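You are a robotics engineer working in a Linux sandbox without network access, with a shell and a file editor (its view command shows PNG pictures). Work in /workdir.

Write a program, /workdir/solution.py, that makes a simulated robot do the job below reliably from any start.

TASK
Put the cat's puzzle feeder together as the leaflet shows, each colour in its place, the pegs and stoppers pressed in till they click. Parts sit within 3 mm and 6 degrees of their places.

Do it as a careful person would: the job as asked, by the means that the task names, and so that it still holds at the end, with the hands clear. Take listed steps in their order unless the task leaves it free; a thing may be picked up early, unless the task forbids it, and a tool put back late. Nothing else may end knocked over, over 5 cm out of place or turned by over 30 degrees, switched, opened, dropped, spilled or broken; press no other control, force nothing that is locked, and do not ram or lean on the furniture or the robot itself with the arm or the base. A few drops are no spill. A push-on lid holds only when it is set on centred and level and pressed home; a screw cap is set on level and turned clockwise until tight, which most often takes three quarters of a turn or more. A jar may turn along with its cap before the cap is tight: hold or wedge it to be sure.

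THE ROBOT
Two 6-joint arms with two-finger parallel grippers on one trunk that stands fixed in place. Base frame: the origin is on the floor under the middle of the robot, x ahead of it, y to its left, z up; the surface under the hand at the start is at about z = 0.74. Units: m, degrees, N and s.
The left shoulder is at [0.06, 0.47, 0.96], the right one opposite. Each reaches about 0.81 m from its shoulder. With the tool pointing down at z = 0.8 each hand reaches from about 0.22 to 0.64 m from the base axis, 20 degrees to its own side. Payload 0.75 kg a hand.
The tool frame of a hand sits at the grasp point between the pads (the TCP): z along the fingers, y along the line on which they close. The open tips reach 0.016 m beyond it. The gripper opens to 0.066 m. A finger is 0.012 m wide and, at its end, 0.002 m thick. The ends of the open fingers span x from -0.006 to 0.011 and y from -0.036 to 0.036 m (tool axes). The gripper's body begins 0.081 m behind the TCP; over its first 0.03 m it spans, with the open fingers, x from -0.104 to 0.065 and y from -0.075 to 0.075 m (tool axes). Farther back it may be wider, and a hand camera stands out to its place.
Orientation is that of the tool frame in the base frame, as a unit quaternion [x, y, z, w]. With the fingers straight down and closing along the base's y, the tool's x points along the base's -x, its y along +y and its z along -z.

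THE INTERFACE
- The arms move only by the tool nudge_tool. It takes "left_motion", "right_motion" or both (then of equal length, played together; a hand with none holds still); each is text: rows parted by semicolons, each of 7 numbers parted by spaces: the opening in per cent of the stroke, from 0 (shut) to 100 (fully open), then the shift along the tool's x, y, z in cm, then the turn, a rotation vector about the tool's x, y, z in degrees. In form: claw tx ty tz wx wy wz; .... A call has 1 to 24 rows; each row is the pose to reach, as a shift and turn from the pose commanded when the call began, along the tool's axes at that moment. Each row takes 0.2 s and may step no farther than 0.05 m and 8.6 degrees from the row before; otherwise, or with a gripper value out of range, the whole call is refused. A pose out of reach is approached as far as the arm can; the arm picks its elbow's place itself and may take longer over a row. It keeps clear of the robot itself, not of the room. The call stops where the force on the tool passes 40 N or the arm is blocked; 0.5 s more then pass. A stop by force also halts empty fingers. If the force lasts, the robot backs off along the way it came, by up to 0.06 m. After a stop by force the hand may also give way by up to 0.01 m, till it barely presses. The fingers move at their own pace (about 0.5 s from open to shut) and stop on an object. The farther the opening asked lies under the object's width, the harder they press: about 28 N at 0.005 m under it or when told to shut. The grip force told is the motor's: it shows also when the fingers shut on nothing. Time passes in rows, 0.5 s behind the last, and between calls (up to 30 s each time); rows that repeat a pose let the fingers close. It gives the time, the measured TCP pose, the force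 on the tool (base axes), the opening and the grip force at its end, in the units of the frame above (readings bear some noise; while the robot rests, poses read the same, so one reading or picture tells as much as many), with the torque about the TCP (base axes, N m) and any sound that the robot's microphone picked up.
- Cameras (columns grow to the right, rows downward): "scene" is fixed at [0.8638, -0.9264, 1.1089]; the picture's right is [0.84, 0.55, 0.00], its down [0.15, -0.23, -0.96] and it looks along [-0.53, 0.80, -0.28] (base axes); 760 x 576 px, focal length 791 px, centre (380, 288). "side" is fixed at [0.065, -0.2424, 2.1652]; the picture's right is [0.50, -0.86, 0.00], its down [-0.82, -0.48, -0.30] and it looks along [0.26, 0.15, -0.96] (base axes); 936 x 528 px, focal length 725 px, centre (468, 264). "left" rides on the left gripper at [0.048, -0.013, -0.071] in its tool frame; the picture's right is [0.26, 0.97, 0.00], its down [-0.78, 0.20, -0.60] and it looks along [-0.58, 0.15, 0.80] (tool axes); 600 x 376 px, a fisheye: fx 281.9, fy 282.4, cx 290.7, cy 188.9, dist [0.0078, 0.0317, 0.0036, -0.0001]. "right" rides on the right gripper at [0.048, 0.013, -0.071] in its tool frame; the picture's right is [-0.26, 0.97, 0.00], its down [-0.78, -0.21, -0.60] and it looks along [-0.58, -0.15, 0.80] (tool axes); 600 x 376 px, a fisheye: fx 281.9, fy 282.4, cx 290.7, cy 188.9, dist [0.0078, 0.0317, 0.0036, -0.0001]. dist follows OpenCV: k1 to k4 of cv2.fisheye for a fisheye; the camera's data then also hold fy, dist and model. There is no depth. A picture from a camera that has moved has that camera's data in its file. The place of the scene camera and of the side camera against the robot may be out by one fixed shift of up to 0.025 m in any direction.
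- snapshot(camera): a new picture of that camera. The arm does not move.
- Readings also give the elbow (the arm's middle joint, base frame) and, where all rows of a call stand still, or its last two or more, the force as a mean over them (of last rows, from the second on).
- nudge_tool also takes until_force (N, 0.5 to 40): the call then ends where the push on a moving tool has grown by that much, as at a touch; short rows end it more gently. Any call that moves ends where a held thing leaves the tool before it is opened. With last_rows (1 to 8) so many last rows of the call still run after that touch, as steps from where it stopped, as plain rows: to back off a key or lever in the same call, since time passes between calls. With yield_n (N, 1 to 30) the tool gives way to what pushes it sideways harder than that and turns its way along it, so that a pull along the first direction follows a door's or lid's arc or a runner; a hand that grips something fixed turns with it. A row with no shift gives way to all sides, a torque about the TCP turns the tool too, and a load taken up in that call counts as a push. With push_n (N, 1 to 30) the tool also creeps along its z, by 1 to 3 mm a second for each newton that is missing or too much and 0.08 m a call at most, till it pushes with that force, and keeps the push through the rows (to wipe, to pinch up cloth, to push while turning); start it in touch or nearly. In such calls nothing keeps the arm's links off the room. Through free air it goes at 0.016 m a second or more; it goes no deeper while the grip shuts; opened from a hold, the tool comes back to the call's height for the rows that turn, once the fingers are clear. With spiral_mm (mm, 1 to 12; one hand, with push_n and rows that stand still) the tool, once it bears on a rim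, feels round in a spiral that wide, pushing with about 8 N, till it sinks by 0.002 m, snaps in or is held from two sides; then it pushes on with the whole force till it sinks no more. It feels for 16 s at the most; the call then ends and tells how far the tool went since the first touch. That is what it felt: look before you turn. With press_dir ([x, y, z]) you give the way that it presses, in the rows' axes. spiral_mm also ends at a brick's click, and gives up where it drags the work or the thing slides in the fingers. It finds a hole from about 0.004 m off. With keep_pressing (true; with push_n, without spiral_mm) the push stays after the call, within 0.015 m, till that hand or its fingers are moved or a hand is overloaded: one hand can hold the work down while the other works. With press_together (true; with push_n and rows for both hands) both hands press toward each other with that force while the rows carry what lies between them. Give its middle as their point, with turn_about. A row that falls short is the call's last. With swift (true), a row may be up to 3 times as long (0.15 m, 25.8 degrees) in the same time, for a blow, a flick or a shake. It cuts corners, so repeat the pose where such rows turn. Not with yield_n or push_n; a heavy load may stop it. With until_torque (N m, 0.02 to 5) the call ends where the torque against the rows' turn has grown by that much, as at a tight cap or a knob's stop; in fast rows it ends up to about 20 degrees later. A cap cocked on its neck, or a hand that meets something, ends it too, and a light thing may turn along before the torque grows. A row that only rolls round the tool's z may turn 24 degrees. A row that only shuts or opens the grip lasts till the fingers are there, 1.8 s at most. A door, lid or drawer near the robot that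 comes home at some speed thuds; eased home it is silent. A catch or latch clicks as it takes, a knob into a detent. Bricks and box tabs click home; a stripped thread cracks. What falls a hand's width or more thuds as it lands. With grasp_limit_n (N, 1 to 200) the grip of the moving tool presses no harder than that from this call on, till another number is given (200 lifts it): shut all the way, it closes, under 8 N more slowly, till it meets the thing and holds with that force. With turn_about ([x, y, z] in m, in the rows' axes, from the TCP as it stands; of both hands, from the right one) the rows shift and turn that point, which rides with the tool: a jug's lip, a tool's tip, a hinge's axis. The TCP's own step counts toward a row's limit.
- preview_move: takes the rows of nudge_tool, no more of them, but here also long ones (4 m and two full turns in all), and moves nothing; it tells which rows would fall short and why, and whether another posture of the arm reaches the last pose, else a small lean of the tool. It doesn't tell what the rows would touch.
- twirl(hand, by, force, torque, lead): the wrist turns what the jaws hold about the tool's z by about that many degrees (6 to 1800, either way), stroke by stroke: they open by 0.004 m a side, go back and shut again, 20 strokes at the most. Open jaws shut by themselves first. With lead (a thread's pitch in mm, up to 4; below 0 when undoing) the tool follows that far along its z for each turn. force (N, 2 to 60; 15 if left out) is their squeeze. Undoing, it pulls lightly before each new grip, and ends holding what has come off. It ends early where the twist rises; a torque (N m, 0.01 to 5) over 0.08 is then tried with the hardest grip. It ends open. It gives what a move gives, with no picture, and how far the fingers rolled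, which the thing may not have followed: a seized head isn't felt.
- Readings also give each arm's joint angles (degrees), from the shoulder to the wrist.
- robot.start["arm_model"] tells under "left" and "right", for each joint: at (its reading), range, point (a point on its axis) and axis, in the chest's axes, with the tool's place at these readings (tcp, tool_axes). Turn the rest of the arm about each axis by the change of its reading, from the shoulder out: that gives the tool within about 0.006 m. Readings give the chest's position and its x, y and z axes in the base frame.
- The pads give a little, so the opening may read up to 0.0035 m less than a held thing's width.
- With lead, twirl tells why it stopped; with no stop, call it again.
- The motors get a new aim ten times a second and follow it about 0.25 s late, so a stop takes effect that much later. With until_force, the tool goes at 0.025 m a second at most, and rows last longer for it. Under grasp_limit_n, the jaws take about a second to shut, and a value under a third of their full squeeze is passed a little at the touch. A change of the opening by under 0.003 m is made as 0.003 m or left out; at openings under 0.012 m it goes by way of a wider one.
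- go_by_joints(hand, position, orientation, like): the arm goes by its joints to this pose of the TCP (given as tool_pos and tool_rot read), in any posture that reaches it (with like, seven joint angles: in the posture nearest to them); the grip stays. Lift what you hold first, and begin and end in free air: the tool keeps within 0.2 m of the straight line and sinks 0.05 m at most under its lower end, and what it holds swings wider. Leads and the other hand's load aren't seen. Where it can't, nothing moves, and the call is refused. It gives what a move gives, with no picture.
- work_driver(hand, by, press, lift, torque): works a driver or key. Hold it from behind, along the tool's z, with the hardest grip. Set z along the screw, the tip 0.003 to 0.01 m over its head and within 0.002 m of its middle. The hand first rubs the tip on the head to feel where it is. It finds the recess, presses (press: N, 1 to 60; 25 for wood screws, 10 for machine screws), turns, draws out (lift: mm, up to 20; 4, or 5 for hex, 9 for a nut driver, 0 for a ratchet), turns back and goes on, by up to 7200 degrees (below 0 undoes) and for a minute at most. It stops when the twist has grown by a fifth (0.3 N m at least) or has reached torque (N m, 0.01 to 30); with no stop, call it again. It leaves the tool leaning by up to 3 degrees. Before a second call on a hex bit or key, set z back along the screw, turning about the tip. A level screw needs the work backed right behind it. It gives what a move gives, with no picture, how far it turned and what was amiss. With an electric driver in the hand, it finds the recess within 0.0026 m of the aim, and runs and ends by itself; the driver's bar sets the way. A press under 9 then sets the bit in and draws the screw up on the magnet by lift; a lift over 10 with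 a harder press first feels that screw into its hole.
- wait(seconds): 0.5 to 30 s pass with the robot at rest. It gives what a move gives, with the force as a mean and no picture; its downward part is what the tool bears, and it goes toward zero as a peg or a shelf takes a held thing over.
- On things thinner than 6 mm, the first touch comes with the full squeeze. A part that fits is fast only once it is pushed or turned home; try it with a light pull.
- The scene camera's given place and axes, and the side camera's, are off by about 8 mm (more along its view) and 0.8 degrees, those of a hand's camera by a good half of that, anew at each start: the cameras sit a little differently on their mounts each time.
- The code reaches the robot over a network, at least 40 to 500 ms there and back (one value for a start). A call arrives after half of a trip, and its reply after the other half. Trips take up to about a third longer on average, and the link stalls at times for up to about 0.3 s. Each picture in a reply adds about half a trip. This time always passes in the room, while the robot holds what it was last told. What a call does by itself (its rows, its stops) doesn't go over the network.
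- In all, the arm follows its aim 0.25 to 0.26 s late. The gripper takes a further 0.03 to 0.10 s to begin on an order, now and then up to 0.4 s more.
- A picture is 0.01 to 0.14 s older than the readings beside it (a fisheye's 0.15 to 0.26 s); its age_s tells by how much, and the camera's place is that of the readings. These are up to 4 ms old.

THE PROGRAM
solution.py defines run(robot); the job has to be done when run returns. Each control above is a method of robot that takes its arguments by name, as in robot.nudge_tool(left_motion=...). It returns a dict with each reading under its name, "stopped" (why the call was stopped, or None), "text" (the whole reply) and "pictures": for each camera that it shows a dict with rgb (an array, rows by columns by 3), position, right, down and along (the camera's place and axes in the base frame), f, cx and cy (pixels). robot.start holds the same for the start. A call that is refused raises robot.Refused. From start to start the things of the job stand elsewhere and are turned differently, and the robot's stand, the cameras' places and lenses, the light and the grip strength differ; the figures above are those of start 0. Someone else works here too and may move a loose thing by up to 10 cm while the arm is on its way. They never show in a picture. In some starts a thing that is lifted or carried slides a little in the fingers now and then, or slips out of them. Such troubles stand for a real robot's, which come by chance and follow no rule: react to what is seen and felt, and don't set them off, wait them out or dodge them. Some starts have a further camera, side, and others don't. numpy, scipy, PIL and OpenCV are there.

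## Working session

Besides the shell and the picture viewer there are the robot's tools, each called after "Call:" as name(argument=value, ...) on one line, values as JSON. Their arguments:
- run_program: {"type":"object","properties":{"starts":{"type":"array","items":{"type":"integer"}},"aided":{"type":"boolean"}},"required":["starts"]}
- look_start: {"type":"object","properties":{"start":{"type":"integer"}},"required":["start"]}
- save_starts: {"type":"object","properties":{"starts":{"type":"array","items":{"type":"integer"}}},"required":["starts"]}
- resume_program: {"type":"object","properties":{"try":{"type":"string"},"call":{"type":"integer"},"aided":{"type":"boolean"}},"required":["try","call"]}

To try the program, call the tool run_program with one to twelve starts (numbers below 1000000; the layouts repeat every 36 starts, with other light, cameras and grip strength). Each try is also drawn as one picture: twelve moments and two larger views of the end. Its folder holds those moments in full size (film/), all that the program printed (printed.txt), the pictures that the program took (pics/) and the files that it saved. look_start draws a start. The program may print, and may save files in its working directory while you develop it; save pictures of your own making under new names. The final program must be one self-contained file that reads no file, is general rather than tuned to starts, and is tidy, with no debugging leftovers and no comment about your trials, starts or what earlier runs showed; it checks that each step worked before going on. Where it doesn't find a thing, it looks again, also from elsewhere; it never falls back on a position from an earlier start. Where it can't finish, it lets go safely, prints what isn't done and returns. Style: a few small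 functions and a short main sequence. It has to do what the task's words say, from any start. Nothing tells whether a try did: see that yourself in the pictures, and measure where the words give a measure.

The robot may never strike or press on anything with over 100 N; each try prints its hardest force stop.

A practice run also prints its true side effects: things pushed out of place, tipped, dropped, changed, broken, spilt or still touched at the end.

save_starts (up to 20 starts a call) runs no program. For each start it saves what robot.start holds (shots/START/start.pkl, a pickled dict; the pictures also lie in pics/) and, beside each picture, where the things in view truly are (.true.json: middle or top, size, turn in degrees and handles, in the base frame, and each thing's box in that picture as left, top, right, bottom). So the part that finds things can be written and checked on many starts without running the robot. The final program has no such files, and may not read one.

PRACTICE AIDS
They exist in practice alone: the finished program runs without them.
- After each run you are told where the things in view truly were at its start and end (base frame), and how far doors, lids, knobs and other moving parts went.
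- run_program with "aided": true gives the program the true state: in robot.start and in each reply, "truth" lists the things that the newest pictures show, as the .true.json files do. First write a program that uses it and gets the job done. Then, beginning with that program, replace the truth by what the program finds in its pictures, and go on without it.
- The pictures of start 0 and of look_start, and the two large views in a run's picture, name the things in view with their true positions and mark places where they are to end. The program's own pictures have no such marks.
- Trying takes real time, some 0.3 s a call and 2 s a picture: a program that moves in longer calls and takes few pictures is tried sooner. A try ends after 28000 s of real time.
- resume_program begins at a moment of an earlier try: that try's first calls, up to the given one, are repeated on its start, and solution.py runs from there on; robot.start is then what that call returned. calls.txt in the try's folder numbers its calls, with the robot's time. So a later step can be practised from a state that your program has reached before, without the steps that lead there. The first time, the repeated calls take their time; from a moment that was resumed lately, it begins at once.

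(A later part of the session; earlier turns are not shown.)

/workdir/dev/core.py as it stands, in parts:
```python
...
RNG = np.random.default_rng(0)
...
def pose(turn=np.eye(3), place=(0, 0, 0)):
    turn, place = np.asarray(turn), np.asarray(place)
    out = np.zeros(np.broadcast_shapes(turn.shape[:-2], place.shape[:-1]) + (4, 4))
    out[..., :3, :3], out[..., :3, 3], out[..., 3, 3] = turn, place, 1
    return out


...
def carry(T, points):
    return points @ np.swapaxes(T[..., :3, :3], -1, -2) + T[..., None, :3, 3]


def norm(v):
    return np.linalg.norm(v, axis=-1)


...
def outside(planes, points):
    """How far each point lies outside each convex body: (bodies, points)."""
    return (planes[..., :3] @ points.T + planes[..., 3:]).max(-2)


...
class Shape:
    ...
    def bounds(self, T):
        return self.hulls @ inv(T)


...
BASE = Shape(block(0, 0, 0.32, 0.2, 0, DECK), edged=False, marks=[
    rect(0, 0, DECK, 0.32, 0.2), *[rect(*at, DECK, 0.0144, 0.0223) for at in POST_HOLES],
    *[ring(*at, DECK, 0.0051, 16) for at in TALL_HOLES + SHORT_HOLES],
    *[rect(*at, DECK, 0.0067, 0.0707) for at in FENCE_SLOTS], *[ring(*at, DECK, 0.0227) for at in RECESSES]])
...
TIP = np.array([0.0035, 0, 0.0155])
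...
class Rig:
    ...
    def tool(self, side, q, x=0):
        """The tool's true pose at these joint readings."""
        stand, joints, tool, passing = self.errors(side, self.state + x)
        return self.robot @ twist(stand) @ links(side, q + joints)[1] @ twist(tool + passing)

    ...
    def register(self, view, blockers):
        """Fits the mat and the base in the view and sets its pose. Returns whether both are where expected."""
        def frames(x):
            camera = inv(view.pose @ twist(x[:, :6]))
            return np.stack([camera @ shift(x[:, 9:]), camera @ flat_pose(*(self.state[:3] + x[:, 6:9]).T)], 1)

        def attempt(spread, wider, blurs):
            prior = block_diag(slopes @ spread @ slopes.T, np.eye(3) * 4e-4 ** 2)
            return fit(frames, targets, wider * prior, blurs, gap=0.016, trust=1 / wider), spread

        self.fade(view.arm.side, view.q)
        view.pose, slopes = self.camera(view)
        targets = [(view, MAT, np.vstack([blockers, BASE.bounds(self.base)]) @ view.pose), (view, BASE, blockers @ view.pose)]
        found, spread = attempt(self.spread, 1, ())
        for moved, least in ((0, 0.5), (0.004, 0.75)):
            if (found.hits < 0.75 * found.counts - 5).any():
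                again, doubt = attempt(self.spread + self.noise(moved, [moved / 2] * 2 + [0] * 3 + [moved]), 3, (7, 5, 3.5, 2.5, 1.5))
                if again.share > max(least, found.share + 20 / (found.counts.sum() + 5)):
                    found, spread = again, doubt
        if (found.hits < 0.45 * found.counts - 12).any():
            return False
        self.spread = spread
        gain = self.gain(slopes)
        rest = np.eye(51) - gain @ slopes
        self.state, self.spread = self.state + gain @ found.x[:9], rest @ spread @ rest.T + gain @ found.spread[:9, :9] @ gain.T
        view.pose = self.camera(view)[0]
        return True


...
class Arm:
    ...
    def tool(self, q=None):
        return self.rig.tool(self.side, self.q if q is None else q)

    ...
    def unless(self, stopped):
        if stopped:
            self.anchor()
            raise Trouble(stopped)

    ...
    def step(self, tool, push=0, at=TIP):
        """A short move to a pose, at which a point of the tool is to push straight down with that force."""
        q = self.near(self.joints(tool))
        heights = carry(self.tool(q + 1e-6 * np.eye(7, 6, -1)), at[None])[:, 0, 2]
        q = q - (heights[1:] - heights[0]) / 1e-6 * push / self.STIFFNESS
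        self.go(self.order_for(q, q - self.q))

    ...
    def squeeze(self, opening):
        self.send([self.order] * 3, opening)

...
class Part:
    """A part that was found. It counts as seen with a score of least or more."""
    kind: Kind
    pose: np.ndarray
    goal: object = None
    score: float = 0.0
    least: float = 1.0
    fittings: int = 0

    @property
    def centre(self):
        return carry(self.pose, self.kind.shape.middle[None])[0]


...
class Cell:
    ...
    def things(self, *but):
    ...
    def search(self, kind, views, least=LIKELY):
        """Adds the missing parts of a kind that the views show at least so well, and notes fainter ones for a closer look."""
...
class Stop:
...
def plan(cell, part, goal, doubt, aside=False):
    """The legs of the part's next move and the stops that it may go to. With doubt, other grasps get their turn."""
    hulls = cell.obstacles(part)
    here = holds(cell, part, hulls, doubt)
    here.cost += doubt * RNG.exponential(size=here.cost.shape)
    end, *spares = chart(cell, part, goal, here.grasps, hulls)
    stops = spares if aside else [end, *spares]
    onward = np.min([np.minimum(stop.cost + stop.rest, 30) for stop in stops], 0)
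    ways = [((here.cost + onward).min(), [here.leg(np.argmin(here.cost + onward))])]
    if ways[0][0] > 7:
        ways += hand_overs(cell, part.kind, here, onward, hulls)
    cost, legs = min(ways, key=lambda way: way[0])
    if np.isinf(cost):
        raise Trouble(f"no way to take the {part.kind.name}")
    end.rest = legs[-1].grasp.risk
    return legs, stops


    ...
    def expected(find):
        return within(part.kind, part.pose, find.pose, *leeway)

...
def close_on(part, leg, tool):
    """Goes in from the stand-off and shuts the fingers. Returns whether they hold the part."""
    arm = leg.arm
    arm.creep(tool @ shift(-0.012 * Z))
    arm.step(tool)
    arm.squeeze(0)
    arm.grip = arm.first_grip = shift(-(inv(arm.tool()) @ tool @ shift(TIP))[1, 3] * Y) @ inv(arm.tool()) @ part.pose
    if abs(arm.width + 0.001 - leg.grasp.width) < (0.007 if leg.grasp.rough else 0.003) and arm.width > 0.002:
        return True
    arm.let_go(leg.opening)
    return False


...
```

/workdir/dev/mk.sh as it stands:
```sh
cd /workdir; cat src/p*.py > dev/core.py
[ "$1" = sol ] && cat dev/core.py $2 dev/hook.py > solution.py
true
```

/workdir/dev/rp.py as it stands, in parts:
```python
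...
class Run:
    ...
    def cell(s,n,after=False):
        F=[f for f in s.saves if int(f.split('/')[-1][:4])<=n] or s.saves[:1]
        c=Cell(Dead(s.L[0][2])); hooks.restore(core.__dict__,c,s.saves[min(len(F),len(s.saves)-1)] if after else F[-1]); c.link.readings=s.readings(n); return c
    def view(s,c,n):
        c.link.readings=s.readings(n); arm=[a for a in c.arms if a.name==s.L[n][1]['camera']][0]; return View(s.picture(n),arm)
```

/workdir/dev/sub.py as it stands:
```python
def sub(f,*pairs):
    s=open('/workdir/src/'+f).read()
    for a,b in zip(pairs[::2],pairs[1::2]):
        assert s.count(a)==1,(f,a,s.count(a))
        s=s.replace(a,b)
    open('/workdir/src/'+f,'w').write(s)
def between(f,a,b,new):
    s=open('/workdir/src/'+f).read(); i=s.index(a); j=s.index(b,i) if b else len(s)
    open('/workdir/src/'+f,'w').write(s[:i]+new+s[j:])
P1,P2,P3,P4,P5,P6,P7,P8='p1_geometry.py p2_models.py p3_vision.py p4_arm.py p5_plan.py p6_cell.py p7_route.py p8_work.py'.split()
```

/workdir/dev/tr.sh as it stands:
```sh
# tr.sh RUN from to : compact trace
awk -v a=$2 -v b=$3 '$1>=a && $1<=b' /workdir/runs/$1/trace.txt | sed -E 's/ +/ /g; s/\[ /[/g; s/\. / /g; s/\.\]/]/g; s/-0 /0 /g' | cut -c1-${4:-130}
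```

```bash
cd /workdir/dev; export OMP_NUM_THREADS=1 OPENBLAS_NUM_THREADS=1; cat show.py | head -30; python show.py 022_start362 2 f 443 476; cat ../src/p2_models.py
```

```text
"show.py run cols crop n... : sheet of the hook's pictures (first at or after call n); crop f=full, c=centre"
import sys,glob,cv2,numpy as np
from sheet import sheet
run,cols,crop=sys.argv[1],int(sys.argv[2]),sys.argv[3]; ims=[]; lab=[]
for a in sys.argv[4:]:
    if ':' in a: run,a=a.split(':')
    F=sorted(glob.glob(glob.glob(f'/workdir/runs/{run}')[0]+'/v/*.jpg')); f=[f for f in F if int(f.split('/')[-1][:4])>=int(a)][0]
    im=cv2.imread(f)[...,::-1]; lab.append(f.split('/')[-1][:-4])
    ims.append(cv2.resize(im,(600,376),interpolation=cv2.INTER_AREA) if crop=='f' else im[90:690,330:830] if crop=='c' else cv2.resize(im[90:690,330:830],None,fx=.6,fy=.6,interpolation=cv2.INTER_AREA))
sheet(ims,'/workdir/pics/a.png',cols,labels=lab)
# ---------------------------------------------------------------- the kit

TABLE, DECK, MAT_HEIGHT = -0.012, 0.022, 0.752
POST_HOLES = [(-0.135, 0.06), (-0.015, 0.06)]
TALL_HOLES = [(0.045, 0.07), (0.133, 0.07), (0.089, 0.024)]
SHORT_HOLES = [(0.089, 0.07), (0.045, 0.024), (0.133, 0.024)]
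FENCE_SLOTS = [(0.056, -0.052), (0.094, -0.052), (0.132, -0.052)]
RECESSES = [(-0.125, -0.054), (-0.064, -0.054), (-0.003, -0.054)]
PEG_RACK = [(u, v) for u in (0.245, 0.3, 0.355) for v in (0.032, 0.088)]
STANDS = [(0.3, 0.06, 0.17, 0.1, 0.014), (0.29, -0.085, 0.13, 0.084, 0.012), (-0.335, 0.025, 0.1, 0.036, 0.016),
          (-0.218, 0.05, 0.028, 0.096, 0.015)]

BASE = Shape(block(0, 0, 0.32, 0.2, 0, DECK), edged=False, marks=[
    rect(0, 0, DECK, 0.32, 0.2), *[rect(*at, DECK, 0.0144, 0.0223) for at in POST_HOLES],
    *[ring(*at, DECK, 0.0051, 16) for at in TALL_HOLES + SHORT_HOLES],
    *[rect(*at, DECK, 0.0067, 0.0707) for at in FENCE_SLOTS], *[ring(*at, DECK, 0.0227) for at in RECESSES]])
MAT = Shape(
    block(0, -0.0158, 0.84, 0.31, TABLE, 0), *[block(*stand[:4], 0, stand[4]) for stand in STANDS],
    *[block(u, v, 0.009, 0.009, 0, 0.008) for u in (-0.34, -0.28) for v in (0.087, 0.115)], edged=False, step=0.003,
    marks=[rect(0, -0.0158, 0, 0.8376, 0.3075), *[rect(u, v, h, w, d) for u, v, w, d, h in STANDS],
           *[ring(*at, 0.014, 0.0055, 16) for at in PEG_RACK]])
LEAFLET = Shape(block(0, 0.1485, 0.42, 0.297, -0.15, 0), edged=False, step=0.006, marks=[rect(0, 0.1485, 0, 0.42, 0.297)])
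LEAN = shift((TABLE + 0.005) * Z) @ spin(0, 60 * DEG)


def peg(height):
    head = [(0.009 * np.cos(a), height - 0.009 + 0.009 * np.sin(a)) for a in np.radians([0, 22, 45, 67, 85])]
    return Shape(lathe((0.009, 0), *head), lathe((0.0049, 0.001), (0.0049, -0.011), (0.003, -0.013)))


def fence():
    y = np.array([-0.035, -0.031, -0.0215, -0.0135, -0.004, 0.004, 0.0135, 0.0215, 0.031, 0.035])
    top = 0.0368 + 0.0036 * np.cos(y * 2 * np.pi / 0.035)
    return Shape(*[np.array([(x, y[k], z) for x in (-0.003, 0.003) for k in piece for z in (0, top[k])])
                   for piece in ((0, 1, 2), (2, 3), (3, 4, 5, 6), (6, 7), (7, 8, 9))])


POST = Shape(block(0, 0, 0.0138, 0.0218, 0, 0.0615), *[block(0, y, 0.0138, 0.0073, 0.0615, 0.085) for y in (-0.00725, 0.00725)])
DRUM = Shape(lathe((0.0162, -0.05), (0.019, -0.0472), (0.019, 0.0472), (0.0162, 0.05)), lathe((0.002, -0.069), (0.002, 0.069)))
STOPPER = Shape(block(0, 0, 0.0136, 0.0214, 0, 0.012), block(0, 0, 0.0128, 0.0063, -0.014, 0.001))
TALL, SHORT, FENCE = peg(0.052), peg(0.03), fence()
WELL = Shape(lathe((0.022, 0), (0.022, 0.03)), marks=[ring(0, 0, 0.03, 0.0192)])
COVER = Shape(lathe((0.024, 0.007), (0.024, 0.0105)), lathe((0.0077, 0.01), (0.0077, 0.026), (0.005, 0.029)),
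              lathe((0.018, 0), (0.018, 0.008)))


# ---------------------------------------------------------------- the arms

TIP = np.array([0.0035, 0, 0.0155])
STROKE, SIGHT = 0.066, np.array([-0.48, 0, 0.88])
LIMITS = np.radians([[-170, -98, 16, -168, 12, -168], [170, 69.5, 170, 168, 119, 168]])
MOUNTS = {1: pose(Rotation.from_quat([0.24892, 0.19166, -0.57908, -0.75231]).as_matrix(), [0.048, -0.013, -0.071]),
          -1: pose(Rotation.from_quat([0.19166, 0.24892, -0.75231, -0.57908]).as_matrix(), [0.048, 0.013, -0.071])}
UPPER_ARM, FOREARM, HAND = np.array([0.06, 0, 0.3]), 0.3, 0.1997
FINGER = [np.array([(-0.0013, 0, 0.0155), (0.0084, 0, 0.0155), (-0.0013, 0.0023, 0.0155), (0.0084, 0.0023, 0.0155),
                    (-0.027, 0.007, -0.056), (-0.027, 0.02, -0.056), (0.0195, 0.0055, -0.04), (0.0205, 0.0285, -0.044),
                    (0, 0.03, -0.06)]),
          np.vstack([ring(0.0205, -0.054, y, 0.0095, 12)[:, [0, 2, 1]] for y in (0.006, 0.029)]),
          block(-0.0025, 0.018, 0.049, 0.024, -0.085, -0.06)]
FINGER_FACETS = [np.linspace(corners, np.roll(corners, -1, 0), 12, axis=1).reshape(-1, 3)
                 for piece in FINGER for corners in piece[ConvexHull(piece).simplices]]
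FINGER_EDGES = [((-0.0013, 0, 0.0155), (0.0084, 0, 0.0155), 4), ((-0.0013, 0, 0.0155), (-0.025, 0.0065, -0.05), 30),
                ((0.0084, 0.0023, 0.0155), (0.0165, 0.02, -0.025), 22)]


class OpenFingers:
    """The edges of the open fingers that the hand's own camera sees."""

    @staticmethod
    def outline(*_):
        points = np.vstack([np.linspace(a, b, n + 2)[1:-1] for a, b, n in FINGER_EDGES]) + 0.03295 * Y
        along = np.vstack([np.tile(unit(np.subtract(b, a)), (n, 1)) for a, b, n in FINGER_EDGES])
        points, along = (np.vstack([a, a * [1, -1, 1]]) for a in (points, along))
        return points, along, np.ones(len(points))


def links(side, q):
    """The elbow's and the tool's pose in the robot's frame; side is 1 for the left arm, -1 for the right."""
    q = np.moveaxis(q, -1, 0)
    elbow = shift([0.06, 0.47 * side, 0.96]) @ spin(2, -side * q[0]) @ spin(1, q[1]) @ shift(UPPER_ARM) @ spin(1, q[2])
    wrist = elbow @ shift(FOREARM * Z) @ spin(2, -side * q[3]) @ spin(1, q[4]) @ spin(2, -side * q[5])
    return elbow, wrist @ shift(HAND * Z)


def solve_arm(side, tool):
    """The joint angles for tool poses in the robot's frame; out of reach the elbow comes out straight."""
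    wrist = tool[..., :3, 3] - HAND * tool[..., :3, 2] - [0.06, 0.47 * side, 0.96]
    upper, kink = norm(UPPER_ARM), np.arctan2(UPPER_ARM[0], UPPER_ARM[2])
    bend = np.arccos(np.clip((norm(wrist) ** 2 - upper ** 2 - FOREARM ** 2) / (2 * upper * FOREARM), -1, 1))
    waist = np.arctan2(wrist[..., 1], wrist[..., 0])
    shoulder = (np.arctan2(norm(wrist[..., :2]), wrist[..., 2]) - kink
                - np.arctan2(FOREARM * np.sin(bend), upper + FOREARM * np.cos(bend)))
    rest = spin(1, -shoulder - bend - kink) @ spin(2, -waist) @ tool
    return np.stack([-side * waist, shoulder, bend + kink, -side * np.arctan2(rest[..., 1, 2], rest[..., 0, 2]),
                     np.arccos(np.clip(rest[..., 2, 2], -1, 1)), -side * np.arctan2(rest[..., 2, 1], -rest[..., 2, 0])], -1)


def aim(place, heading, lean=0, roll=0):
    """A tool pose that points down and leans toward the heading (degrees), where its camera looks unless rolled."""
    return shift(place) @ spin(2, heading * DEG) @ spin(1, np.pi - lean * DEG) @ spin(2, roll * DEG)
```

View /workdir/pics/a.png

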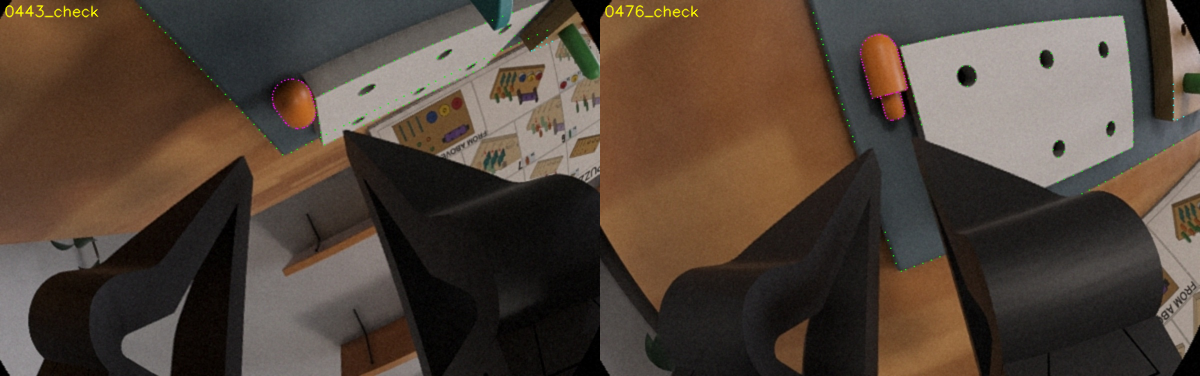

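```bash
cd /workdir/dev; cat hooks.py | head -150; cat hook.py extra.py
```

```text
"Logging wrappers; patches the globals of solution.py."
import time, pickle, os, traceback, numpy as np, cv2, re
np.set_printoptions(linewidth=200,precision=1,suppress=True)
class Out(BaseException): pass
class Spy:
    def __init__(s,robot): s.r=robot; s.start=robot.start; s.Refused=robot.Refused; s.f=open('log.pkl','wb'); s.n=0; s.last=robot.start; s.on=lambda *a:0; s.put('start',{},robot.start)
    def put(s,m,k,r):
        r=dict(r); r['pictures']={c:{a:b for a,b in p.items() if a!='rgb'} for c,p in r.get('pictures',{}).items()}
        pickle.dump((m,k,r),s.f); s.f.flush()
    def __getattr__(s,name):
        fn=getattr(s.r,name)
        def call(**k):
            r=fn(**k); s.n+=1; s.last=r; s.put(name,k,r); s.on(name,k,r); return r
        return call
def restore(G,c,path):
    d=pickle.load(open(path,'rb')); K=G['KIT']; c.rig.__dict__.update(d['rig']); c.leaflet=d['leaflet']; c.oriented=True
    c.parts=[G['Part'](K[i],T,None if g is None else K[i].goals[g],s) for i,T,g,s in d['parts']]
    for a,e in zip(c.arms,d['arms']):
        for k in ('mount','gains','opening','order','bias','grip'): setattr(a,k,e[k])
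        a.first_grip=a.grip; a.held=None if e['held'] is None else c.parts[e['held']]
    return d
def install(G):
    F=open('trace.txt','w'); S={}; os.makedirs('v',exist_ok=True); inv,carry,untwist,shift=G['inv'],G['carry'],G['untwist'],G['shift']; MM=np.repeat([1e3,57.3],3)
    def log(*a): print('%4d'%S['spy'].n,*a,file=F,flush=True)
    G['log']=log
    def safe(f,*a,**k):
        try: return f(*a,**k)
        except Exception: log('HOOK',traceback.format_exc()[-300:])
    def wrap(owner,name,before=None,after=None):
        old=owner.get(name) if isinstance(owner,dict) else getattr(owner,name,None)
        if old is None: return print('no hook',name)
        def new(*a,**k):
            t=safe(before,*a,**k) if before else None
            r=old(*a,**k)
            if after: safe(after,r,t,*a,**k)
            return r
        owner.__setitem__(name,new) if isinstance(owner,dict) else setattr(owner,name,new)
    def shot(tag,view,items):
        im=cv2.resize(view.rgb,None,fx=2,fy=2,interpolation=cv2.INTER_CUBIC); cell=S['cell']
        for shape,T,col,gap in [(G['BASE'],cell.rig.base,(0,255,255),.02),(G['MAT'],np.eye(4),(0,255,0),.03)]+[(a,b,(255,0,255),.012) for a,b in items]:
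            C=inv(view.pose)@T
            for u in view.project(carry(C,view.outline(shape,C,gap)[0])): cv2.circle(im,tuple(int(x) for x in ((u+.5)*2-.5)*16),14,col,-1,cv2.LINE_AA,4)
        cv2.imwrite('v/%04d_%s.jpg'%(S['spy'].n,tag),im[...,::-1])
    def on(name,k,r):
        if time.time()-S['t']>G.get('LIMIT',3000) or os.path.exists('/tmp/stop') or os.path.exists('stop'): raise Out()
        extra=[l for l in r['text'].split('\n') if not re.match(r'(time_s|left_|right_|chest|left joints allow|right joints allow|stops so far)',l) and l.strip()]
        if extra and name!='snapshot': log('   TEXT',' | '.join(extra)[:300])
    def lean(T): return '%.0f'%(np.degrees(np.arccos(-T[2,2]))*(1 if T[2,0]<0 else -1))
    def save(tag):
        c=S['cell']; K=G['KIT']
        pickle.dump(dict(n=S['spy'].n,rig=c.rig.__dict__,leaflet=c.leaflet,parts=[(K.index(p.kind),p.pose,None if p.goal is None else [g is p.goal for g in p.kind.goals].index(True),p.score) for p in c.parts],
            readings={k:v for k,v in c.link.readings.items() if k!='pictures'},
            arms=[dict(mount=a.mount,gains=a.gains,opening=a.opening,order=a.order,bias=a.bias,grip=a.grip,q=a.q,width=a.width,held=c.parts.index(a.held) if a.held else None) for a in c.arms]),open('v/%04d_%s.pkl'%(S['spy'].n,tag),'wb'))
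    Cell,Arm,Rig,Placing=G['Cell'],G['Arm'],G['Rig'],G['Placing']
    def born(r,t,c,robot):
        S.update(cell=c)
        if G.get('RESUME'): S['spy'].n=restore(G,c,G['RESUME'])['n']
    wrap(Cell,'__init__',after=born)
    def complain(s,t):
        Exception.__init__(s,t)
        if 'no way there' in t: return log('   (refused)')
        log('TROUBLE',t); S['T'].append('%d:%s'%(S['spy'].n,str(t)[:28]))
    G['Trouble'].__init__=complain
    wrap(G,'fit',before=lambda *a,**k:0,after=lambda r,*a,**k:S.update(fits=(S.get('fits',[])+[r])[-14:]))
    def looked(v,t,c,a):
        f=S['fits'][-1]; S.update(view=v,reg=f); d=(c.rig.state[:3]-t)*[1e3,1e3,57.3]
        if c.stray or f.share<.6 or abs(d).max()>.7: log('   look',f.hits,f.counts,'STRAY'*c.stray,'base moved',d)
        if c.stray: shot('stray',v,[])
    wrap(Cell,'look',before=lambda c,a:c.rig.state[:3].copy(),after=looked)
    wrap(Cell,'find_base',before=lambda c:log('find_base'))
    wrap(G,'survey',after=lambda r,t,c,*a:log('survey',len(c.views),' '.join('%s%d'%(p.kind.name[:2],100*p.score) for p in c.parts if p.goal is None),'missing',[k.name for k in G['KIT'] if c.lacks(k)],'hints',len(c.hints)))
    wrap(G,'fit_part',before=lambda c,k,g:not any(p.goal is g for p in c.parts) and (log('=====',k.name,g[:3,3]*1e3),S.update(n0=S['spy'].n)),after=lambda r,t,c,k,g:t and (log('DONE',k.name,S['spy'].n-S['n0']),S['R'].append(k.name[:2])))
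    wrap(G,'inspect',before=lambda c:log('INSPECT'),after=lambda r,t,c:S['R'].append('ok' if sum(p.goal is not None for p in c.parts)==20 else 'REDO'))
    wrap(G,'plan',before=lambda *a:save('plan'),after=lambda r,t,c,p,g,doubt,*a:log('plan',p.kind.name,p.centre*1e3,'up',p.pose[2,:3],' > '.join('%s%s w%.0f o%.0f lean %s c%.1f'%(l.arm.name,'*'*l.grasp.rough,l.grasp.width*1e3,l.opening*1e3,lean(l.tool),l.grasp.cost) for l in r[0]),'doubt %.1f'%doubt,a))
    wrap(G,'recheck',before=lambda c,p,v:p.pose,after=lambda b,T,c,p,views:(log('  recheck %.2f'%b.score,np.array(G['offset'](p.kind,T,b.pose))*[1e3,1]),shot('check',views[-1],[(p.kind.shape,b.pose)])))
    wrap(G,'close_on',after=lambda r,t,p,l,tool:r and log('  closed w%.1f'%(l.arm.width*1e3),'miss',untwist(inv(tool)@l.arm.tool())*MM))
    wrap(Arm,'let_go',before=lambda a,o:(S.pop('ins',0),log('  let_go w%.1f'%(a.width*1e3))))
    def grip(r,old,c,a,*_):
        at=shift(G['TIP']); k=[i for i,x in enumerate(S['fits']) if x is S['reg']][-1]; f=S['fits'][k+1]; w=max(S['fits'][k+2:],key=lambda x:x.share); v=S['view']
        log('  grip %d/%d w%.1f'%(f.hits.sum(),f.counts.sum(),a.width*1e3),untwist(inv(at)@a.grip@inv(old)@at)*MM,'slid %.2f reg %d/%d'%(w.share-f.share,S['reg'].hits.sum(),S['reg'].counts.sum())); shot('grip',v,[(a.held.kind.shape,v.pose@inv(a.mount)@a.grip)])
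    wrap(G,'check_hold',before=lambda c,a,*_:a.grip,after=grip)
    wrap(Placing,'__init__',after=lambda r,t,p,c,a,stops:(S.update(ins=p),log('  place','GOAL' if p.stop.goal is not None else 'rack' if p.stop.entry else 'last' if p.stop.rest>150 else 'spot',p.target()[:3,3]*1e3,'cost %.1f rest %.1f lean %s q'%(p.stop.cost.min(),p.stop.rest,lean(p.tool(0))),(a.joints(p.tool(0))*57.3).round())))
    def sent(r,t,a,*x,**k):
        p=S.get('ins')
        if p and p.arm is a and a.held:
            d=(carry(a.tool()@a.grip,p.foot)-carry(p.target(),p.foot))[0]-[0,0,p.stop.entry]
            log('     at',d*1e3,untwist(a.tool()@inv(p.tool(0)))[3:]*57.3,'F',np.array(S['spy'].last[a.name+'_contact_force']).round())
    wrap(Arm,'go',after=sent); wrap(Arm,'anchor',after=sent)
    wrap(Arm,'seek',before=lambda a:log('   seek'))
    wrap(G,'push_home',before=lambda *a:log('  push_home'))
    wrap(G,'recover',before=lambda *a:(S.pop('ins',0),log('  recover')))
    oldfp=G['fit_pose']
    def fit_pose(shape,T,views,*a,**k):
        r=oldfp(shape,T,views,*a,**k)
        if k.get('trust')==0.1 and k.get('blurs')[0]==5: safe(lambda:(log('  passed %d/%d'%(r[1].hits.sum(),r[1].counts.sum()),r[1].x*MM),shot('pass',views[0],[(shape,r[0])])))
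        return r
    G['fit_pose']=fit_pose
    def routed(path,t,c,a,start,end):
        sp=np.vstack(G['hand'](a.width)); h=np.vstack([c.obstacles(a.held),c.other(a).hulls()])
        if a.held: sp=np.vstack([sp,np.c_[carry(a.grip,a.held.kind.shape.samples),np.zeros(40)]])
        P=[start]+path; Q=np.vstack([np.linspace(u,v,6) for u,v in zip(P,P[1:])]); g=G['gaps'](a.tool(Q),sp,h).min(1)
        if g.min()<.004: log('   ROUTE gap %.1f at %d/%d ends %.1f %.1f'%(g.min()*1e3,g.argmin(),len(g),g[0]*1e3,g[-1]*1e3))
    wrap(Cell,'route',after=routed)
    real=G['run']
    def run(robot):
        S.update(spy=Spy(robot),T=[],R=[],t=time.time()); S['spy'].on=on; t=time.time()
        try: real(S['spy'])
        except Out: print('OUT')
        except Exception: log(traceback.format_exc()); print('CRASH',traceback.format_exc()[-300:])
        safe(save,'end'); line=' '.join(S['R'])+' | calls %d troubles %d real %.0f cpu %.0f MB %d'%(S['spy'].n,len(S['T']),time.time()-t,time.process_time(),__import__('resource').getrusage(0).ru_maxrss>>10); print(line); log('END',line)
    return run


# ======== development hooks
import sys as _sys, time as _time, pickle as _pickle, os as _os, traceback as _tb, functools as _ft
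_sys.path.insert(0, '/workdir/dev')
import hooks as _hooks
run = _hooks.install(globals())
LIMIT=4500
```

```bash
cd /workdir/runs; cat > /tmp/m.py <<'E'
import glob,re,numpy as np
rows=[]
for f in sorted(glob.glob('0[12][0-9]_*/trace.txt')):
    if f[:3]<'019': continue
    L=open(f).read().split('\n')
    for i,l in enumerate(L):
        m=re.search(r'closed w([\d.]+) miss \[(.*?)\]',l)
        if m:
            v=np.array(m[2].split(),float); rows.append((np.linalg.norm(v[:3]),f[:12],l[:90],L[i+1][:70]))
d=np.array([r[0] for r in rows]); print(len(d),np.percentile(d,[50,90,99]))
for r in sorted(rows,reverse=True)[:22]: print('%.1f'%r[0],*r[1:])
E
python /tmp/m.py; grep -h "TROUBLE" 019*/trace.txt 02*/trace.txt | cut -c6-75 | sort | uniq -c | sort -rn
```

```text
1049 [1.13137085 2.15638587 4.09268017]
12.3 020_start319  242   closed w13.0 miss [-9.2 -3.2 -7.5  0.7 -1.2  0.3]  244    look [0 0] [0 0]  base moved [0. 0. 0.]
8.3 020_start306  776   closed w15.6 miss [ 0.6  4.4 -7.  -0.8  0.5  0.3]  778   grip 41/70 w15.6 [-0.5 -0.  -0.4  0.1 -1.4  0.4] slid 0.19 reg 
7.9 022_start375  381   closed w16.1 miss [-3.2 -3.7 -6.2  0.8 -0.3  0.2]  383   grip 30/101 w15.9 [ 0.6  0.   0.3 -0.   0.1  0.1] slid 0.03 reg
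7.7 022_start363  382   closed w14.5 miss [ 1.1 -0.3 -7.6 -0.   0.3 -0.3]  383    TEXT stopped in row 4 (right hand): the held thing left the to
5.4 020_start338  289   closed w20.7 miss [-5.   0.2 -2.1 -0.4 -0.4  0.5]  291   grip 63/81 w20.7 [ 0.3 -0.1  0.4 -0.1  0.1  0.1] slid 0.03 reg 
5.3 019_start298  452   closed w16.6 miss [ 0.1  3.2 -4.2 -0.6  0.3  0.3]  454   grip 7/83 w16.6 [ 1.5 -0.   0.4  0.   0.1 -0.1] slid 0.36 reg 2
5.1 019_start305  286   closed w16.6 miss [ 2.9  1.6  3.9  0.1  0.7 -0.2]  288   grip 82/107 w16.6 [ 0.6 -0.1  0.1 -0.1 -0.1 -0.6] slid 0.05 reg
4.8 021_start339  475   closed w16.5 miss [ 1.3 -0.1 -4.6 -0.5 -0.1 -0.1]  477   grip 37/65 w16.5 [ 0.2 -0.   0.1  0.   0.4  0. ] slid 0.05 reg 
4.6 021_start339  910   closed w39.6 miss [-1.7 -3.1 -2.9 -0.1  0.1  0.2]  912    look [ 62. 149.] [ 86. 190.]  base moved [-3.5  0.1  1.9]
4.2 019_start294  341   closed w16.6 miss [-2.5 -3.1  1.2  0.2 -0.4 -0.7]  343   grip 55/76 w16.6 [0.  0.1 0.2 0.1 0.2 0.1] slid 0.01 reg 124/15
4.1 020_start311  158   closed w20.9 miss [ 1.8 -1.7  3.3  0.3  0.3  0. ]  160   grip 43/73 w20.9 [ 0.7 -0.   0.1 -0.1  1.1 -0.2] slid 0.14 reg 
4.1 021_start358  522   closed w16.6 miss [ 2.6  2.1 -2.3 -0.   0.3 -0.5]  524   grip 55/83 w16.6 [ 1.1 -0.  -0.1  0.   0.8 -0.1] slid 0.13 reg 
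4.1 020_start338  237   closed w12.9 miss [-0.6 -4.  -0.3  0.4  0.  -0.5]  239   grip 27/39 w12.9 [-0.7  0.  -0.4 -0.   0.   0. ] slid 0.10 reg 
3.9 021_start359  395   closed w16.5 miss [-1.4  2.  -3.1 -0.7 -0.3 -0.2]  397   grip 69/91 w16.5 [ 0.7 -0.   0.6  0.1 -0.3 -0.1] slid 0.13 reg 
3.9 020_start338   71   closed w11.9 miss [-1.7 -0.1  3.5  0.3 -0.3 -0. ]   71   let_go w12.9
3.9 021_start359  475   closed w4.9 miss [-3.4  1.   1.6 -0.7 -0.5 -0.2]  475   let_go w4.9
3.9 022_start362  421   closed w16.5 miss [ 1.1 -1.5 -3.4  0.4 -0.4  0.1]  423   grip 34/50 w16.5 [-0.3  0.  -0.   0.1  0.3  0.1] slid 0.10 reg 
3.8 021_start358  473   closed w8.1 miss [-0.2 -3.6 -1.3  0.5  0.1  0.2]  475   grip 44/88 w8.1 [-0.5 -0.   0.6  0.  -2.  -0.1] slid 0.16 reg 4
3.6 022_start360  259   closed w20.8 miss [ 3.1 -1.   1.6  0.1  0.2  0.2]  261   grip 34/68 w20.8 [ 0.1  0.  -0.3 -0.1 -1.8  0.1] slid 0.17 reg 
3.6 020_start306  736   closed w16.3 miss [ 1.2  0.8  3.3 -0.1 -0.  -0.1]  738   grip 64/80 w16.3 [ 0.2 -0.1  0.1  0.1  0.1 -0.1] slid -0.13 reg
3.6 022_start374  276   closed w16.7 miss [ 2.3  0.2  2.7 -0.1  0.4 -0.2]  278   grip 71/105 w16.7 [ 0.4 -0.   0.1 -0.   0.5 -0.9] slid 0.12 reg
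3.5 021_start352  405   closed w16.5 miss [ 2.4  0.2  2.5 -0.2  0.4  0.2]  407   grip 95/104 w16.5 [ 0.5  0.1  0.6  0.1  0.1 -0. ] slid 0.04 reg
     20 TROUBLE no way to take the stopper
     13 TROUBLE no stopper was found
     11 TROUBLE the post won't go in
     10 TROUBLE the stopper lies otherwise
      8 TROUBLE the well isn't where it was
      5 TROUBLE the stopper isn't where it was
      5 TROUBLE the post isn't where it was
      5 TROUBLE the base or the mat has moved
      4 TROUBLE the short peg isn't where it was
      3 TROUBLE the tall peg lies otherwise
      3 TROUBLE the stopper won't go in
      3 TROUBLE the post lies otherwise
      3 TROUBLE the fingers missed the short peg
      3 TROUBLE stopped in row 5 (left hand): the held thing left the tool; th
      3 TROUBLE stopped in row 1 (right hand): the force on the tool passed it
      2 TROUBLE the yellow cover isn't where it was
      2 TROUBLE the fingers missed the tall peg
      2 TROUBLE the fingers missed the post
      2 TROUBLE the arm fell short
      2 TROUBLE stopped in row 5 (right hand): the held thing left the tool; t
      1 TROUBLE the tall peg isn't where it was
      1 TROUBLE the short peg won't go in
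      1 TROUBLE the other hand missed the fence
      1 TROUBLE the fingers missed the stopper
      1 TROUBLE the fence isn't where it was
      1 TROUBLE the drum isn't where it was
      1 TROUBLE the blue cover isn't where it was
      1 TROUBLE stopped in row 7 (left hand): the held thing left the tool; th
      1 TROUBLE stopped in row 4 (right hand): the held thing left the tool; t
      1 TROUBLE stopped in row 4 (left hand): the held thing left the tool; th
      1 TROUBLE stopped in row 4 (left hand): the force on the tool passed its
      1 TROUBLE stopped in row 1 (left hand): the force on the tool passed its
```

```bash
cd /workdir/dev; cat > e.py <<'E'
from sub import *
sub(P5,'''    """A part that was found. It counts as seen with a score of least or more."""''',
 '''    """A part that was found. It counts as seen with a score of least or more; barred lists where the tips couldn't get to it."""''',
 '    fittings: int = 0\n','    fittings: int = 0\n    barred: list = field(default_factory=list)\n')
sub(P7,'''    here.cost += doubt * RNG.exponential(size=here.cost.shape)
''','''    tips = np.array([carry(tools, TIP[None])[:, 0] for _, tools, _ in here.ways.values()])
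    here.cost += doubt * RNG.exponential(size=here.cost.shape) + 3 * sum(norm(tips - spot) < 0.005 for spot in part.barred)
''')
sub(P8,'''    arm.step(tool)
    arm.squeeze(0)
''','''    arm.step(tool)
    if norm(arm.tool()[:3, 3] - tool[:3, 3]) > 0.0075:
        part.barred.append(carry(tool, TIP[None])[0])
        arm.unless("something is in the fingers' way")
    arm.squeeze(0)
''')
E
python e.py; sh mk.sh; sh tr.sh 022_start376 368 400 170; sh tr.sh 022_start363 458 476 170;  python show.py 022_start376 2 f 380 391 022_start363:468 022_start363:470
```

```text
 368 at [0.1 -0.3 -2.7] [1.5 1.6 1.1] F [0 1 -1]
 370 at [0.1 -0.4 -7.3] [-0.2 0 -0.3] F [-3 -6 5]
 372 at [0.4 -0.3 -10 ] [0 0.5 -0.4] F [0 2 12]
 373 TEXT heard: snap
 374 at [0.2 -0.3 -13.7] [-0.2 0.2 -0.1] F [0 -2 16]
 376 at [-0.1 -0.5 -13.8] [-0.2 0.2 -0.2] F [0 1 -1]
 376 let_go w16.6
 378 DONE tall peg 75
 378 ===== short peg [89 70 22]
 378 plan short peg [390.4 -77.4 10.1] up [1 -0.3 0 ] right w18 o34 lean 38 c0.0 doubt 0.0 (False,)
 380 look [196 46] [228 132] STRAY base moved [0 0 0]
 380 TROUBLE the base or the mat has moved
 380 recover
 380 find_base
 382 plan short peg [390.4 -77.4 10.1] up [1 -0.3 0 ] right w18 o34 lean 38 c0.0 doubt 0.4 (False,)
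 384 recheck 0.67 [3 3.5]
 389 closed w16.6 miss [0.3 -0.8 -0.1 0.2 0 0 ]
 391 look [214 36] [269 116] STRAY base moved [0 0 0]
 391 TROUBLE the base or the mat has moved
 391 recover
 392 find_base
 395 grip 38/58 w16.6 [-0.6 0 -0.2 0 0.2 0 ] slid 0.08 reg 305/385
 395 place rack [355 88 14] cost 0.6 rest 3.1 lean -50 q [-13 43 94 60 62 49]
 398 grip 30/58 w16.6 [-0.2 0 0.2 -0.1 1.8 -0.1] slid 0.27 reg 395/401
 400 at [1.4 -0.9 7.7] [0.2 -0.6 0.5] F [-4 0 2]
 459 at [0.4 -0.4 1.9] [0.1 -0.3 0.2] F [2 1 4]
 461 at [1.7 0.6 -6.1] [0.3 -0.2 0.1] F [-7 2 4]
 463 at [2 -1.1 -11.7] [-0.1 -0.5 0.2] F [-2 0 8]
 465 at [2 -1.1 -11.7] [-0.2 -0.4 0.2] F [-1 0 -0]
 465 let_go w16.6
 468 look [207 41] [233 121] STRAY base moved [0 0 0]
 468 TROUBLE the base or the mat has moved
 468 recover
 468 find_base
 471 plan short peg [355 32 22.5] up [0 0 1] right w18 o34 lean -10 c0.0 doubt 0.4 (False,)
 474 recheck 0.73 [0.9 0 ]
```

View /workdir/pics/a.png

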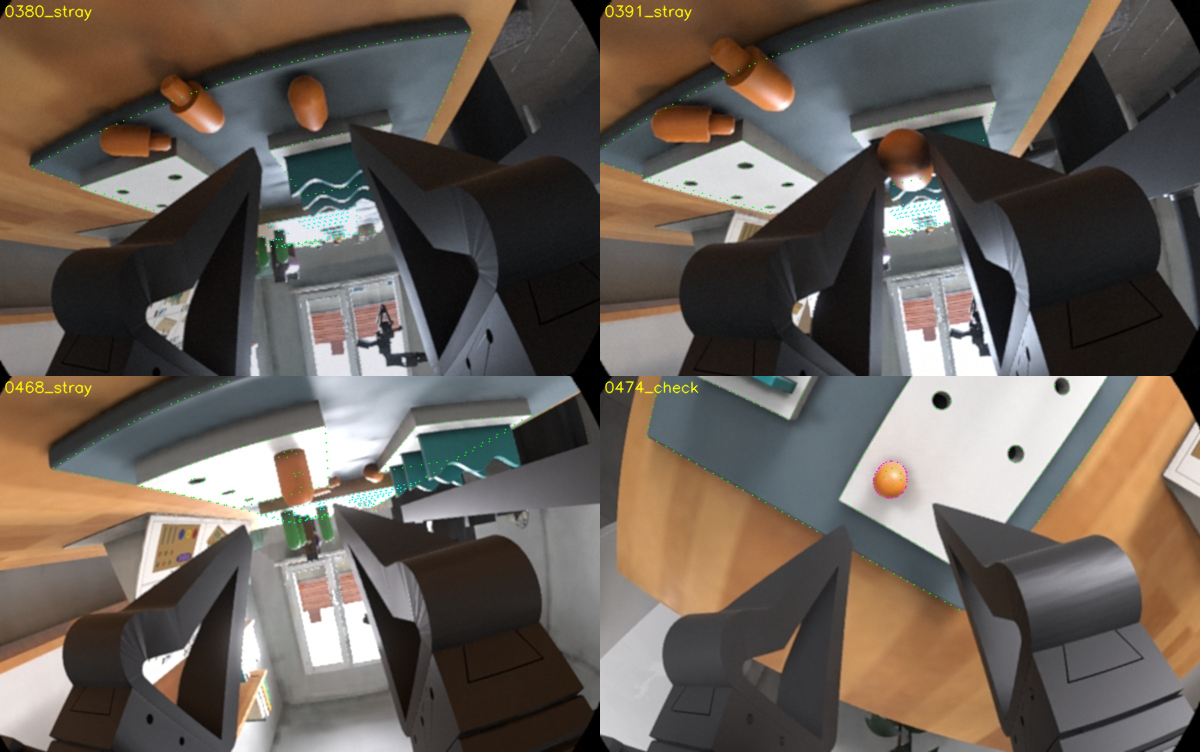

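```bash
cd /workdir/dev; cat > e.py <<'E'
from sub import *
sub(P4,'''        if (found.hits < 0.45 * found.counts - 12).any():
''','''        grazing = outside(BASE.bounds(self.base)[:, :12], view.pose[None, :3, 3])[0, 0] > 1.2 * view.pose[2, 3]
        if (found.hits < 0.45 * found.counts - 12)[:1 if grazing else 2].any():
''','''Returns whether both are where expected."""''','''Returns whether both are where expected, as far as it can tell."""''')
E
python e.py; sh mk.sh; export OMP_NUM_THREADS=1 OPENBLAS_NUM_THREADS=1; cat > d11.py <<'E'
from rp import *
for name,n in (('022_start376',380),('022_start376',391),('022_start363',468)):
    R=Run(name); c=R.cell(n); v=R.view(c,n); print(c.rig.register(v,c.things()),v.pose[:3,3])
E
python d11.py; python dry.py 006_start37 2>&1 | tail -3; sh mk.sh sol dev/extra.py; rm -rf src023; cp -r ../src src023; rm -f /tmp/stop
```

```text
True [ 0.5 -0.1  0.1]
True [ 0.5 -0.1  0.1]
True [0.5 0.  0.1]
po po dr st st ta ta ta sh sh sh fe fe fe we we we re ye bl ok | calls 780 troubles 0 real 85 cpu 86 MB 205
```

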